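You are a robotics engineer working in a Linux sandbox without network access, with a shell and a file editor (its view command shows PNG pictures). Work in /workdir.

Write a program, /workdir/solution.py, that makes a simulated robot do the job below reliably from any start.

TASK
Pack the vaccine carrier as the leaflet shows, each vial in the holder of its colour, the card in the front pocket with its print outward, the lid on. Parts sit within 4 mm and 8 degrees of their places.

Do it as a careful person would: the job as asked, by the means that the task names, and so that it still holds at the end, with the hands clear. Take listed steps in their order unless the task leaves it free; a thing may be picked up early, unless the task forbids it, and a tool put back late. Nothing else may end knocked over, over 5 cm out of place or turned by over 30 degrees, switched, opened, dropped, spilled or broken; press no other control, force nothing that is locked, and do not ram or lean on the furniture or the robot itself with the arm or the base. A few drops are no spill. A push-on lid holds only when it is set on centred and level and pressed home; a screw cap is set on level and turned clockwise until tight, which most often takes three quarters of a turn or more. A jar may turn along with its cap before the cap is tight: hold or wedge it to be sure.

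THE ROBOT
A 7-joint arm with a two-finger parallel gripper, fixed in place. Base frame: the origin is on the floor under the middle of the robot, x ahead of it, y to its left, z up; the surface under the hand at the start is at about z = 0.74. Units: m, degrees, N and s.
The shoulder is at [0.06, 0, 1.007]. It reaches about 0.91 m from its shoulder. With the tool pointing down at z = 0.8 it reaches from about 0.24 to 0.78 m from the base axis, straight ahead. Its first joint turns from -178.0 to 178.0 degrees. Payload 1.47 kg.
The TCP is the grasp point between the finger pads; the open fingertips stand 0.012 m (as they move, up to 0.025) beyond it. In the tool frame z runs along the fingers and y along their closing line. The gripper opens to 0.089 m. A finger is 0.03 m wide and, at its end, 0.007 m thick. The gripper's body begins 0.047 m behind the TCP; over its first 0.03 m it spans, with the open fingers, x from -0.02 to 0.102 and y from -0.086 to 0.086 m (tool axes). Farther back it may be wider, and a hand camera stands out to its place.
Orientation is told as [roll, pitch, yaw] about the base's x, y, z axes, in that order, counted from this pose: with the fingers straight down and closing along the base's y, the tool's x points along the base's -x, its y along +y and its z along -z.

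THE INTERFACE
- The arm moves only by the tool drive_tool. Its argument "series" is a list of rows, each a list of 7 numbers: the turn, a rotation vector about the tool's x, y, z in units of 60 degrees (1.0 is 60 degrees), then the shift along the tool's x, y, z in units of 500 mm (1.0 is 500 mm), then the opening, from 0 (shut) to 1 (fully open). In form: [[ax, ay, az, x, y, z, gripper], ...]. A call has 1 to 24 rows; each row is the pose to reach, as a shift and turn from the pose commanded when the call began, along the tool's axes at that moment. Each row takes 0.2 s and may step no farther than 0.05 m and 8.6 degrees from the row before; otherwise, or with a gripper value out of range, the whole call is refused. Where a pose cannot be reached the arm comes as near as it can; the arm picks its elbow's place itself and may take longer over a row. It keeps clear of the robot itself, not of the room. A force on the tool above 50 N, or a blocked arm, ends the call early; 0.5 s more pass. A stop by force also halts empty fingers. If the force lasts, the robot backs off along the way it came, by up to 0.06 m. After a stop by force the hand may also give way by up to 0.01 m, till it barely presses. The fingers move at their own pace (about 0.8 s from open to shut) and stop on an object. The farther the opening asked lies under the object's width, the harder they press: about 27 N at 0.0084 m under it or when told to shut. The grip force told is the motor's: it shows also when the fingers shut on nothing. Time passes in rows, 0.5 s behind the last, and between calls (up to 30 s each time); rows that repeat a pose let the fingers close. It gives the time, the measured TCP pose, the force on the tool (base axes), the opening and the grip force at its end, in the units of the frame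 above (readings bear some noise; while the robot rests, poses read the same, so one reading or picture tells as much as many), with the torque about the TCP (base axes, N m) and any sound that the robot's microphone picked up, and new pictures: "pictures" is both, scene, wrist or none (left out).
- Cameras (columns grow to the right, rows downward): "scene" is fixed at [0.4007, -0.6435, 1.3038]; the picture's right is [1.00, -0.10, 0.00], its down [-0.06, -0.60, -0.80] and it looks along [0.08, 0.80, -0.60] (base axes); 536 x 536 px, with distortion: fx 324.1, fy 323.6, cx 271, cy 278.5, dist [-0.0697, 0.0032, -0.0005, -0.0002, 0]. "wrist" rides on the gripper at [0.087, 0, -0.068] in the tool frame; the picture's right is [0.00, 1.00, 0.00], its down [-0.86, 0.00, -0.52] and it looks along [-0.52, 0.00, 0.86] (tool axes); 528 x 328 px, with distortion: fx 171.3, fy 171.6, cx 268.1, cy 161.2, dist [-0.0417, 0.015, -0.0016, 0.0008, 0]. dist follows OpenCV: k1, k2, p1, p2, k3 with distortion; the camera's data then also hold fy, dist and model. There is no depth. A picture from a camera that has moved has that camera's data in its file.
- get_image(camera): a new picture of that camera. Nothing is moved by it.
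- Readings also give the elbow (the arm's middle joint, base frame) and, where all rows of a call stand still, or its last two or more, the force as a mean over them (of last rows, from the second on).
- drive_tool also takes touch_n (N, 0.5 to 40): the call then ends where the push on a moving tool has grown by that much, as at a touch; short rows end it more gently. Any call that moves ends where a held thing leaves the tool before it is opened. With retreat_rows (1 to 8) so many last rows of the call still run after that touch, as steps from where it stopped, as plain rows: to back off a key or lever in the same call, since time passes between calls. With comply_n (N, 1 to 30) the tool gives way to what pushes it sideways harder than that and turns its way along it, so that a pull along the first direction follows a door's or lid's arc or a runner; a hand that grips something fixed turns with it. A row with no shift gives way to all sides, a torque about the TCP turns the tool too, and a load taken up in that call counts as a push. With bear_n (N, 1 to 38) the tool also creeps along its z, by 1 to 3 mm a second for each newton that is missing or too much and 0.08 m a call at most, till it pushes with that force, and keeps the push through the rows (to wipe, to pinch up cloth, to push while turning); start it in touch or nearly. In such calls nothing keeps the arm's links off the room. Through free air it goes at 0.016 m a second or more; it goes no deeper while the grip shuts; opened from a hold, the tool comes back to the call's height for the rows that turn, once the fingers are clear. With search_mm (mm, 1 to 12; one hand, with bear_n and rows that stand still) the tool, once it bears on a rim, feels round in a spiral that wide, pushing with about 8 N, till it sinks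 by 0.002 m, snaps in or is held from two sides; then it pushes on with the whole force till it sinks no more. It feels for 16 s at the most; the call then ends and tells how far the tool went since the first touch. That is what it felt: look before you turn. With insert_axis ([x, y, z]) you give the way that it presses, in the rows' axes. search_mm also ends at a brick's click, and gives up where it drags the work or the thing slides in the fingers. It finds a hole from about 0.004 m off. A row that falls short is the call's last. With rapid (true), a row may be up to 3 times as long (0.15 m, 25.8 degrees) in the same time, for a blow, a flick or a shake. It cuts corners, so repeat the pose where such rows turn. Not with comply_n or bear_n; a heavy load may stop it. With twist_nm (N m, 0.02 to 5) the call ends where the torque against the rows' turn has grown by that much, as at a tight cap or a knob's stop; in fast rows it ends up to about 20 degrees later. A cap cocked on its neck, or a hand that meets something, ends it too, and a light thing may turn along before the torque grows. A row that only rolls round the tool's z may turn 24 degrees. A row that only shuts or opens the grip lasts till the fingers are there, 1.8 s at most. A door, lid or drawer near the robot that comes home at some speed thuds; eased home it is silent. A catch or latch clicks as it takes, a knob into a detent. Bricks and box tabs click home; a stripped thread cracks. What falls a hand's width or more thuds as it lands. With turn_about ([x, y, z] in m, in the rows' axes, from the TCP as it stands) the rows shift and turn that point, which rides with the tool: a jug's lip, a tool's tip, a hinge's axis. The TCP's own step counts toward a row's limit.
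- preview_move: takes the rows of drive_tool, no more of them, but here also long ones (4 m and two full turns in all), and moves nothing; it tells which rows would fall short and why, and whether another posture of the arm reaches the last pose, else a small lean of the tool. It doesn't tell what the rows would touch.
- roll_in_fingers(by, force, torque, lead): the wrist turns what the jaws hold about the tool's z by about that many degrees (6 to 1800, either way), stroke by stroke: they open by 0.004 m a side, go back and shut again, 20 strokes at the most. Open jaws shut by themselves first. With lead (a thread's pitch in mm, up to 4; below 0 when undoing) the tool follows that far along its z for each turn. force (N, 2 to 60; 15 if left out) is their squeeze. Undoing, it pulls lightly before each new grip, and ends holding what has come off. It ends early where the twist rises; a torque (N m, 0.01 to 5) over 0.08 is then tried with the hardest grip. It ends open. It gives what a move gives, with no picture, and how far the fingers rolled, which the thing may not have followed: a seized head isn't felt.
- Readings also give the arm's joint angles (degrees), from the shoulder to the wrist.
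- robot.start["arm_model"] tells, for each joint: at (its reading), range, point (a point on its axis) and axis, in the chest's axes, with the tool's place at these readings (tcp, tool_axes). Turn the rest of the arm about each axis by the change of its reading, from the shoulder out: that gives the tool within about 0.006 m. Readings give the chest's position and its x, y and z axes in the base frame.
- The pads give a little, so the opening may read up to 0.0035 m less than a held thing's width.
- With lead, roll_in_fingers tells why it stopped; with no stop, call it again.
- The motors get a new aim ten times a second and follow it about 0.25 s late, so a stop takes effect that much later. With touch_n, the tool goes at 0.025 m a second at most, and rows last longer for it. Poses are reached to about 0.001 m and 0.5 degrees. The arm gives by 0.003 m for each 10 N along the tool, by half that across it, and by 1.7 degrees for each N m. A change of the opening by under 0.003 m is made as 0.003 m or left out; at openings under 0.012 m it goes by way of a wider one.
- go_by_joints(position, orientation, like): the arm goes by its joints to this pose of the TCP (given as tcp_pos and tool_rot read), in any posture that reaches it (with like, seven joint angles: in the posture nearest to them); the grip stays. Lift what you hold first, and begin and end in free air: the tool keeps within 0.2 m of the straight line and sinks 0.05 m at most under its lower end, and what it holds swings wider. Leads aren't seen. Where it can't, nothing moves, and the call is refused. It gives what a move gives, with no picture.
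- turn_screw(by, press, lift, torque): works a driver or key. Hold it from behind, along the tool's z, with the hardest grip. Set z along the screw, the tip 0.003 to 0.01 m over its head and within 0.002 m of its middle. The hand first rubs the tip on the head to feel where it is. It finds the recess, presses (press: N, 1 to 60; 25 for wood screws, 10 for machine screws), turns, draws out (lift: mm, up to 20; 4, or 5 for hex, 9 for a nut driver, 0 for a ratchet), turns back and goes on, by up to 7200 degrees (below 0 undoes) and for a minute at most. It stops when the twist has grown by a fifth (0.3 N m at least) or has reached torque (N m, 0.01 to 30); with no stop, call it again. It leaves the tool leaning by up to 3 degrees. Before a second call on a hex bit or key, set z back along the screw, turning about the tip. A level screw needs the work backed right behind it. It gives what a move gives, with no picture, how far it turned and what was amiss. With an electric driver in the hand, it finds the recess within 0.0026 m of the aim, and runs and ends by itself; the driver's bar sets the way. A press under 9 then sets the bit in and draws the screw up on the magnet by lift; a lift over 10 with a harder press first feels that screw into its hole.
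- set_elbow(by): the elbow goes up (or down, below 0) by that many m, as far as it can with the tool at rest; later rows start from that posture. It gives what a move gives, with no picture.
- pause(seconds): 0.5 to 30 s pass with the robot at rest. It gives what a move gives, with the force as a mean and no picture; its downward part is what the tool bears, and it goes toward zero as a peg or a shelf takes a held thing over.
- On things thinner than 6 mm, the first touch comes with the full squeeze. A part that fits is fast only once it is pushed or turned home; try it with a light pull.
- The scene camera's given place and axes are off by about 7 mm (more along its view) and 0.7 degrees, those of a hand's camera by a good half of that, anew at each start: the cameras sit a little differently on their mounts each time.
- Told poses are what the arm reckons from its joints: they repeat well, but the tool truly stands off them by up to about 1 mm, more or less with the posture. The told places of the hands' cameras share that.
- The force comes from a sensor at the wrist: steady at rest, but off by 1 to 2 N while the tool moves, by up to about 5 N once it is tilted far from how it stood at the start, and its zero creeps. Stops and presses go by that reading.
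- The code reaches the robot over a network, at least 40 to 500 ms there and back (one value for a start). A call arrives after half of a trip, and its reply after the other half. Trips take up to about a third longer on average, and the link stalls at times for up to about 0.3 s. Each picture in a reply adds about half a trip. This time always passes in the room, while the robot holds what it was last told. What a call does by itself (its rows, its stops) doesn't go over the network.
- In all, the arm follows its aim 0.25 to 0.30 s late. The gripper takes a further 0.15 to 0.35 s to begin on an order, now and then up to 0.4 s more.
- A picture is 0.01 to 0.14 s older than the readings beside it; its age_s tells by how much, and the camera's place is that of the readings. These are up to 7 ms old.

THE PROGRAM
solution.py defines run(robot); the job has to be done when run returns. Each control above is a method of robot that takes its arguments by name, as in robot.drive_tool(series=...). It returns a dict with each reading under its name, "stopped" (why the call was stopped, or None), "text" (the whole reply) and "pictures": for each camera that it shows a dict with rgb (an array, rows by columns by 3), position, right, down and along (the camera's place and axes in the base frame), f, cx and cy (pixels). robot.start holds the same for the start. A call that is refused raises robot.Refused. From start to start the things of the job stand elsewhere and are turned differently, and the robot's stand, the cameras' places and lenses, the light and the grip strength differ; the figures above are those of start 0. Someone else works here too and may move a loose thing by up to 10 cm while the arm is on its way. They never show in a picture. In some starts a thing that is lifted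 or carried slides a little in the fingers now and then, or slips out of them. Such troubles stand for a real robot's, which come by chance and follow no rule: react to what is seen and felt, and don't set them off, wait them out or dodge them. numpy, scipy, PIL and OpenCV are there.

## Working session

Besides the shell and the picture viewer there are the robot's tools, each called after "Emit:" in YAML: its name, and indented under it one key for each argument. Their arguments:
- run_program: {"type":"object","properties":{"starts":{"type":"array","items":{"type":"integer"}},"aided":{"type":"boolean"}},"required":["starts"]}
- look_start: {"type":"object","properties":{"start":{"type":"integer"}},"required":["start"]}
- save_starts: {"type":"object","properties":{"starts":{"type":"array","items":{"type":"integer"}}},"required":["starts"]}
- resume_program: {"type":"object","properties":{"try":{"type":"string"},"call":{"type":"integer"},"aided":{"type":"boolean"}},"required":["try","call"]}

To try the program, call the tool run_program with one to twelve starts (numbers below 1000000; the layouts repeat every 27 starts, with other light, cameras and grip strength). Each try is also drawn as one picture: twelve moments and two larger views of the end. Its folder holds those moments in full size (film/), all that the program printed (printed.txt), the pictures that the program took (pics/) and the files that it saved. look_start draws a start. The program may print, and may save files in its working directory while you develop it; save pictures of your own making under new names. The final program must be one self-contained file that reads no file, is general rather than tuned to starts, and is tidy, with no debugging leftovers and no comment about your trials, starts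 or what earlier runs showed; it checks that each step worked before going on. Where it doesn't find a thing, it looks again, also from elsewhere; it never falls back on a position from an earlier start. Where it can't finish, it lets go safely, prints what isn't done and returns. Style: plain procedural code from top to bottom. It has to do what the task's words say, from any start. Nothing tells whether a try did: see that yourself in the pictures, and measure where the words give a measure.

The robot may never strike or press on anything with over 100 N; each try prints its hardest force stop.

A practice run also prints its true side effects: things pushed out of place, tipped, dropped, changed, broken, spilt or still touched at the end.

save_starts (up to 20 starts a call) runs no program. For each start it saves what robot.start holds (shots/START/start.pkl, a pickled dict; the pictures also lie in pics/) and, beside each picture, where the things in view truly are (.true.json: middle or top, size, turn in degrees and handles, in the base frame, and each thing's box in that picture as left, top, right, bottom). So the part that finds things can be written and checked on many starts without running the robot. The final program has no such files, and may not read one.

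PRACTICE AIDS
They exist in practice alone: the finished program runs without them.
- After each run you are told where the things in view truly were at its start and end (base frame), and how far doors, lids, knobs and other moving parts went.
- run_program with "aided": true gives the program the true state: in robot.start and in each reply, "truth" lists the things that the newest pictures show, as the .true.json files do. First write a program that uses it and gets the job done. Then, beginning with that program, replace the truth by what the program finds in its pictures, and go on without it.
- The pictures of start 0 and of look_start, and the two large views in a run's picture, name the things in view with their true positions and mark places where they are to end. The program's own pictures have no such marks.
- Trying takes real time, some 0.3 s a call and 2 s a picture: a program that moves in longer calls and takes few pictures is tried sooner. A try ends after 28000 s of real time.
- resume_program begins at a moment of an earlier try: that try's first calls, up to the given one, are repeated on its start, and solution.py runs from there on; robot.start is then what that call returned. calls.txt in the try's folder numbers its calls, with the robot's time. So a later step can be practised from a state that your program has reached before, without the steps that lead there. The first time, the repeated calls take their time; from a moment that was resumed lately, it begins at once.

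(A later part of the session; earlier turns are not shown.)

View /workdir/v/a.png

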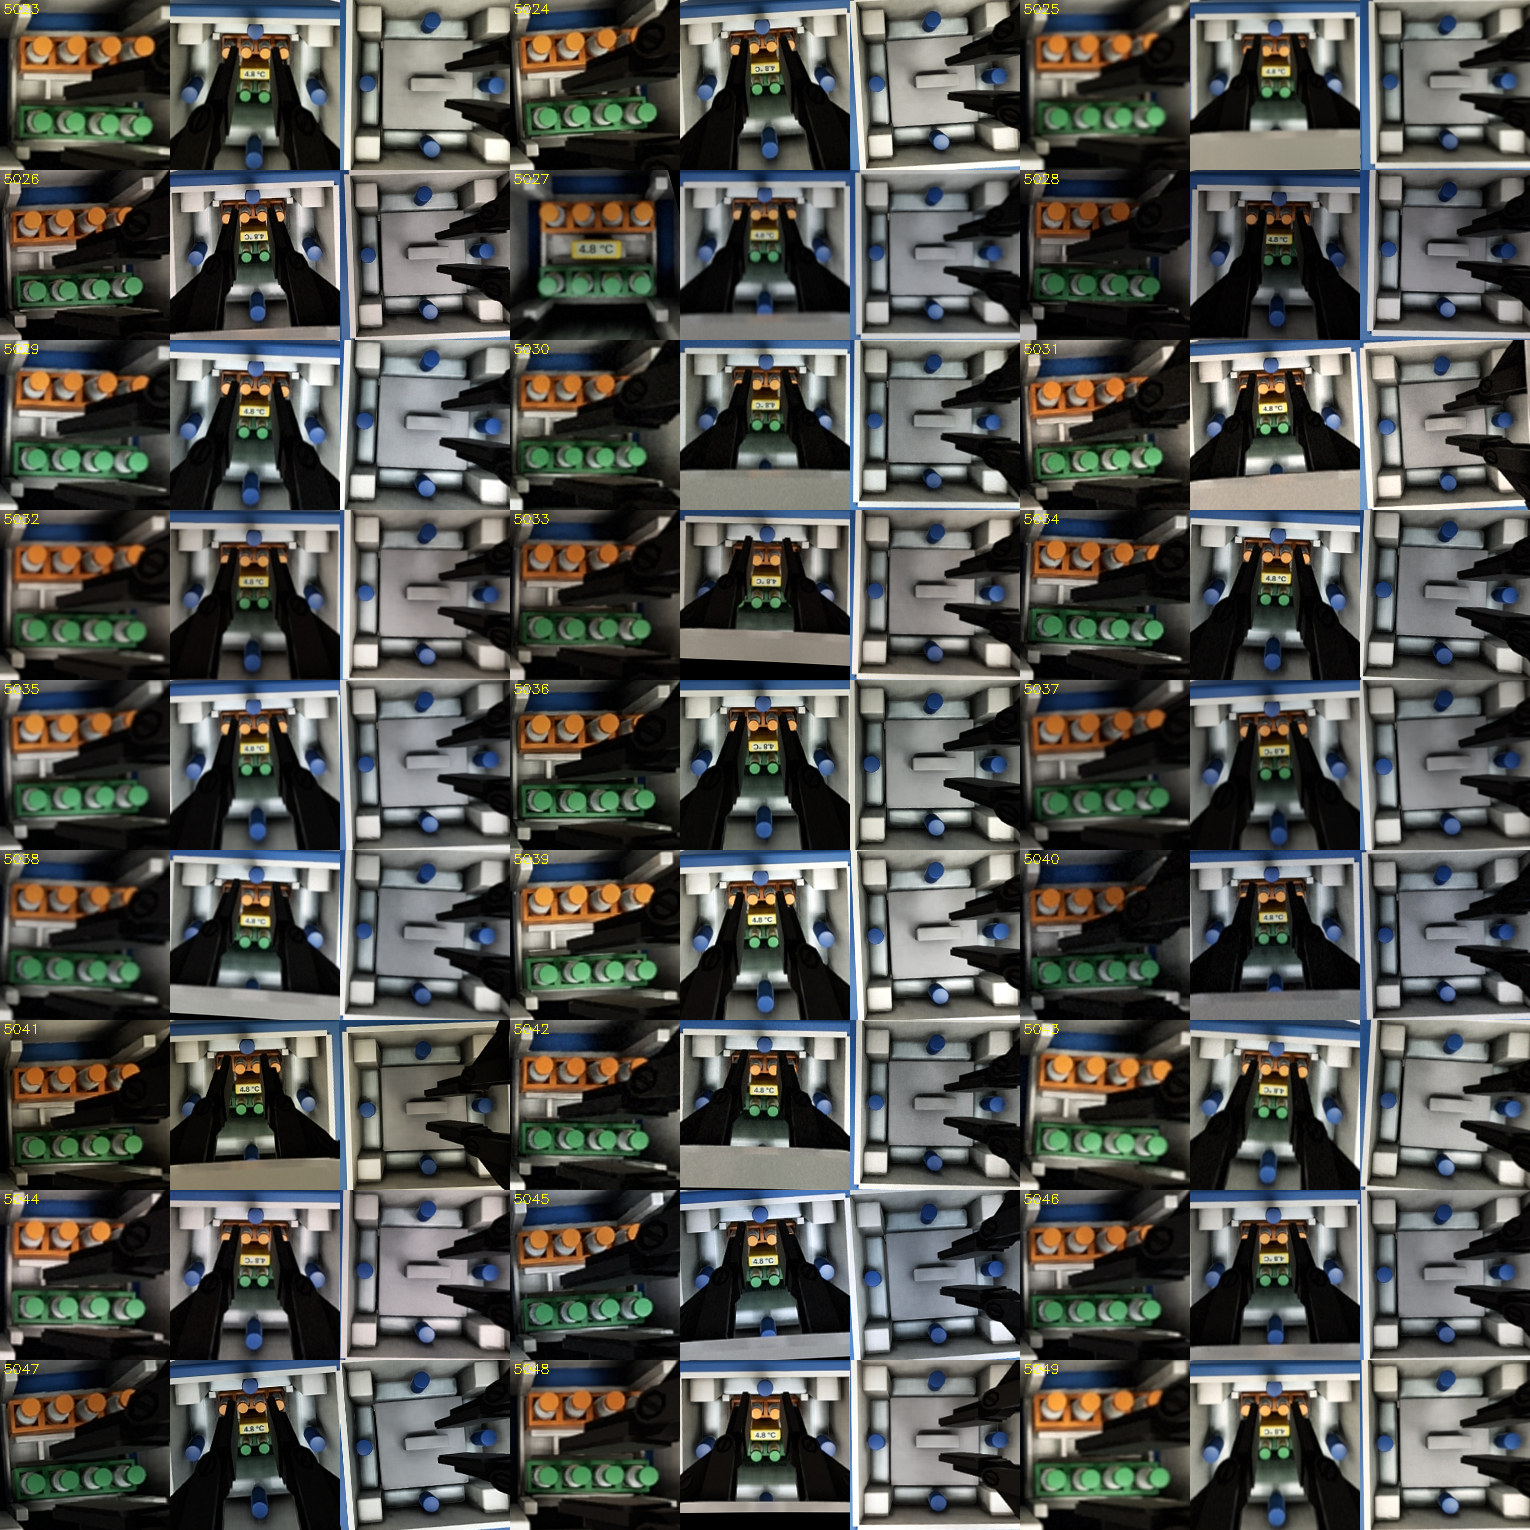

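```bash
cd /workdir && python3 - <<'E'
import cv2,numpy as np
d='runs/060_start5037/pics/'
I=[cv2.imread(d+f'{n:03d}_wrist.png') for n in (65,71,78,80,86,92)]
cv2.imwrite('v/a.png',np.vstack([np.hstack(I[:3]),np.hstack(I[3:])]))
E
md5sum solution.py sol_059_clean.py runs/061_start5049/solution.py; head -22 solution.py; grep -n "#" solution.py | grep -v -- "-----" | cut -c1-170
```

```text
c9e25a8277a8e1112c695eef0af3f513  solution.py
c9e25a8277a8e1112c695eef0af3f513  sol_059_clean.py
c9e25a8277a8e1112c695eef0af3f513  runs/061_start5049/solution.py
"""Packs the vaccine carrier in the order of its leaflet.

Every thing has a small model: boxes for clearance and hiding, edges and colour
spots for finding it in the wrist camera's pictures. Lengths are in m and angles in
degrees. A thing's frame lies in the middle of its underside, y along its length.
"""
import cv2
import numpy as np
from numpy.linalg import inv, norm
from scipy.spatial.transform import Rotation

# What is known so far: the robot, its last reply and the things that have been seen.
STATE = {}


# ---------------------------------------------------------------- frames and boxes

DOWN = np.diag([-1.0, 1.0, -1.0, 1.0])


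def frame(x=0.0, y=0.0, z=0.0, yaw=0.0, pitch=0.0, roll=0.0):
    pose = np.eye(4)
12:# What is known so far: the robot, its last reply and the things that have been seen.
130:# Each colour's hue, the spread about it and the least saturation.
401:    # In deep shade a tint hardly shows; its edge is then taken where the light falls as the colour gets purer.
714:# Viewpoints as shifts along x and y, a turn from the outward heading, and a pitch.
858:# How far each sort of part has to go straight up when it is picked.
877:        # Where no finger fits beside a holder, its other wall is pinched, with a finger's corner in a cell.
882:        # The grip holds best with the fingertips down at the shoulder, which takes more room between the vials.
886:        # One grasp stays above the tray's rim; a deep one, slanted toward the cap, can turn the vial upright.
904:    # A far lid is reached with the hand rolled about the handle's bar.
1073:    least = 0.55 if thing['kind'] == 'cover' else 0.42  # The grey cover has only its faint edges to show.
1092:# How a part may lie when it has missed its seat, as shifts and turns about its middle.
1178:        # Nothing can lie under its seat, so a depth below it is mostly the pictures' error.
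1325:        if kind == 'lid':  # The held lid hides the carrier.
```

View /workdir/v/a.png

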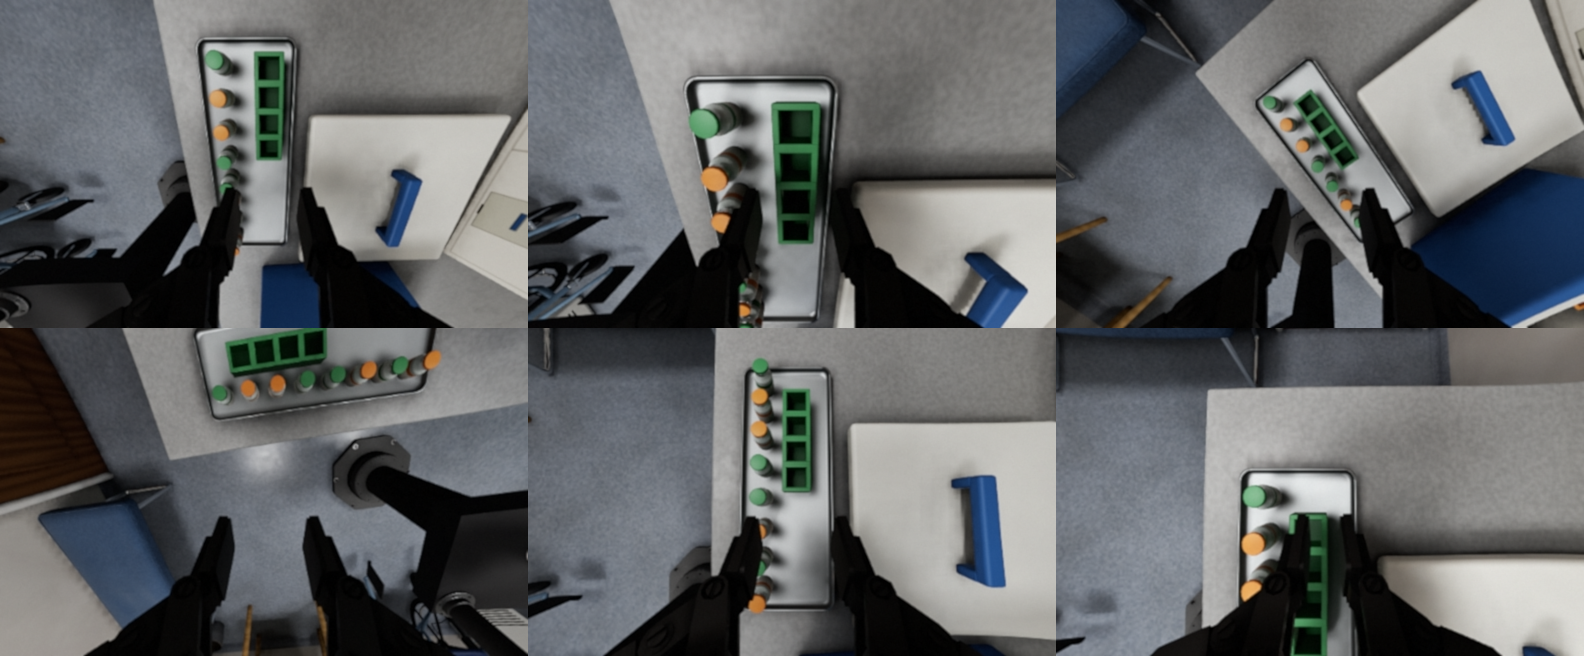

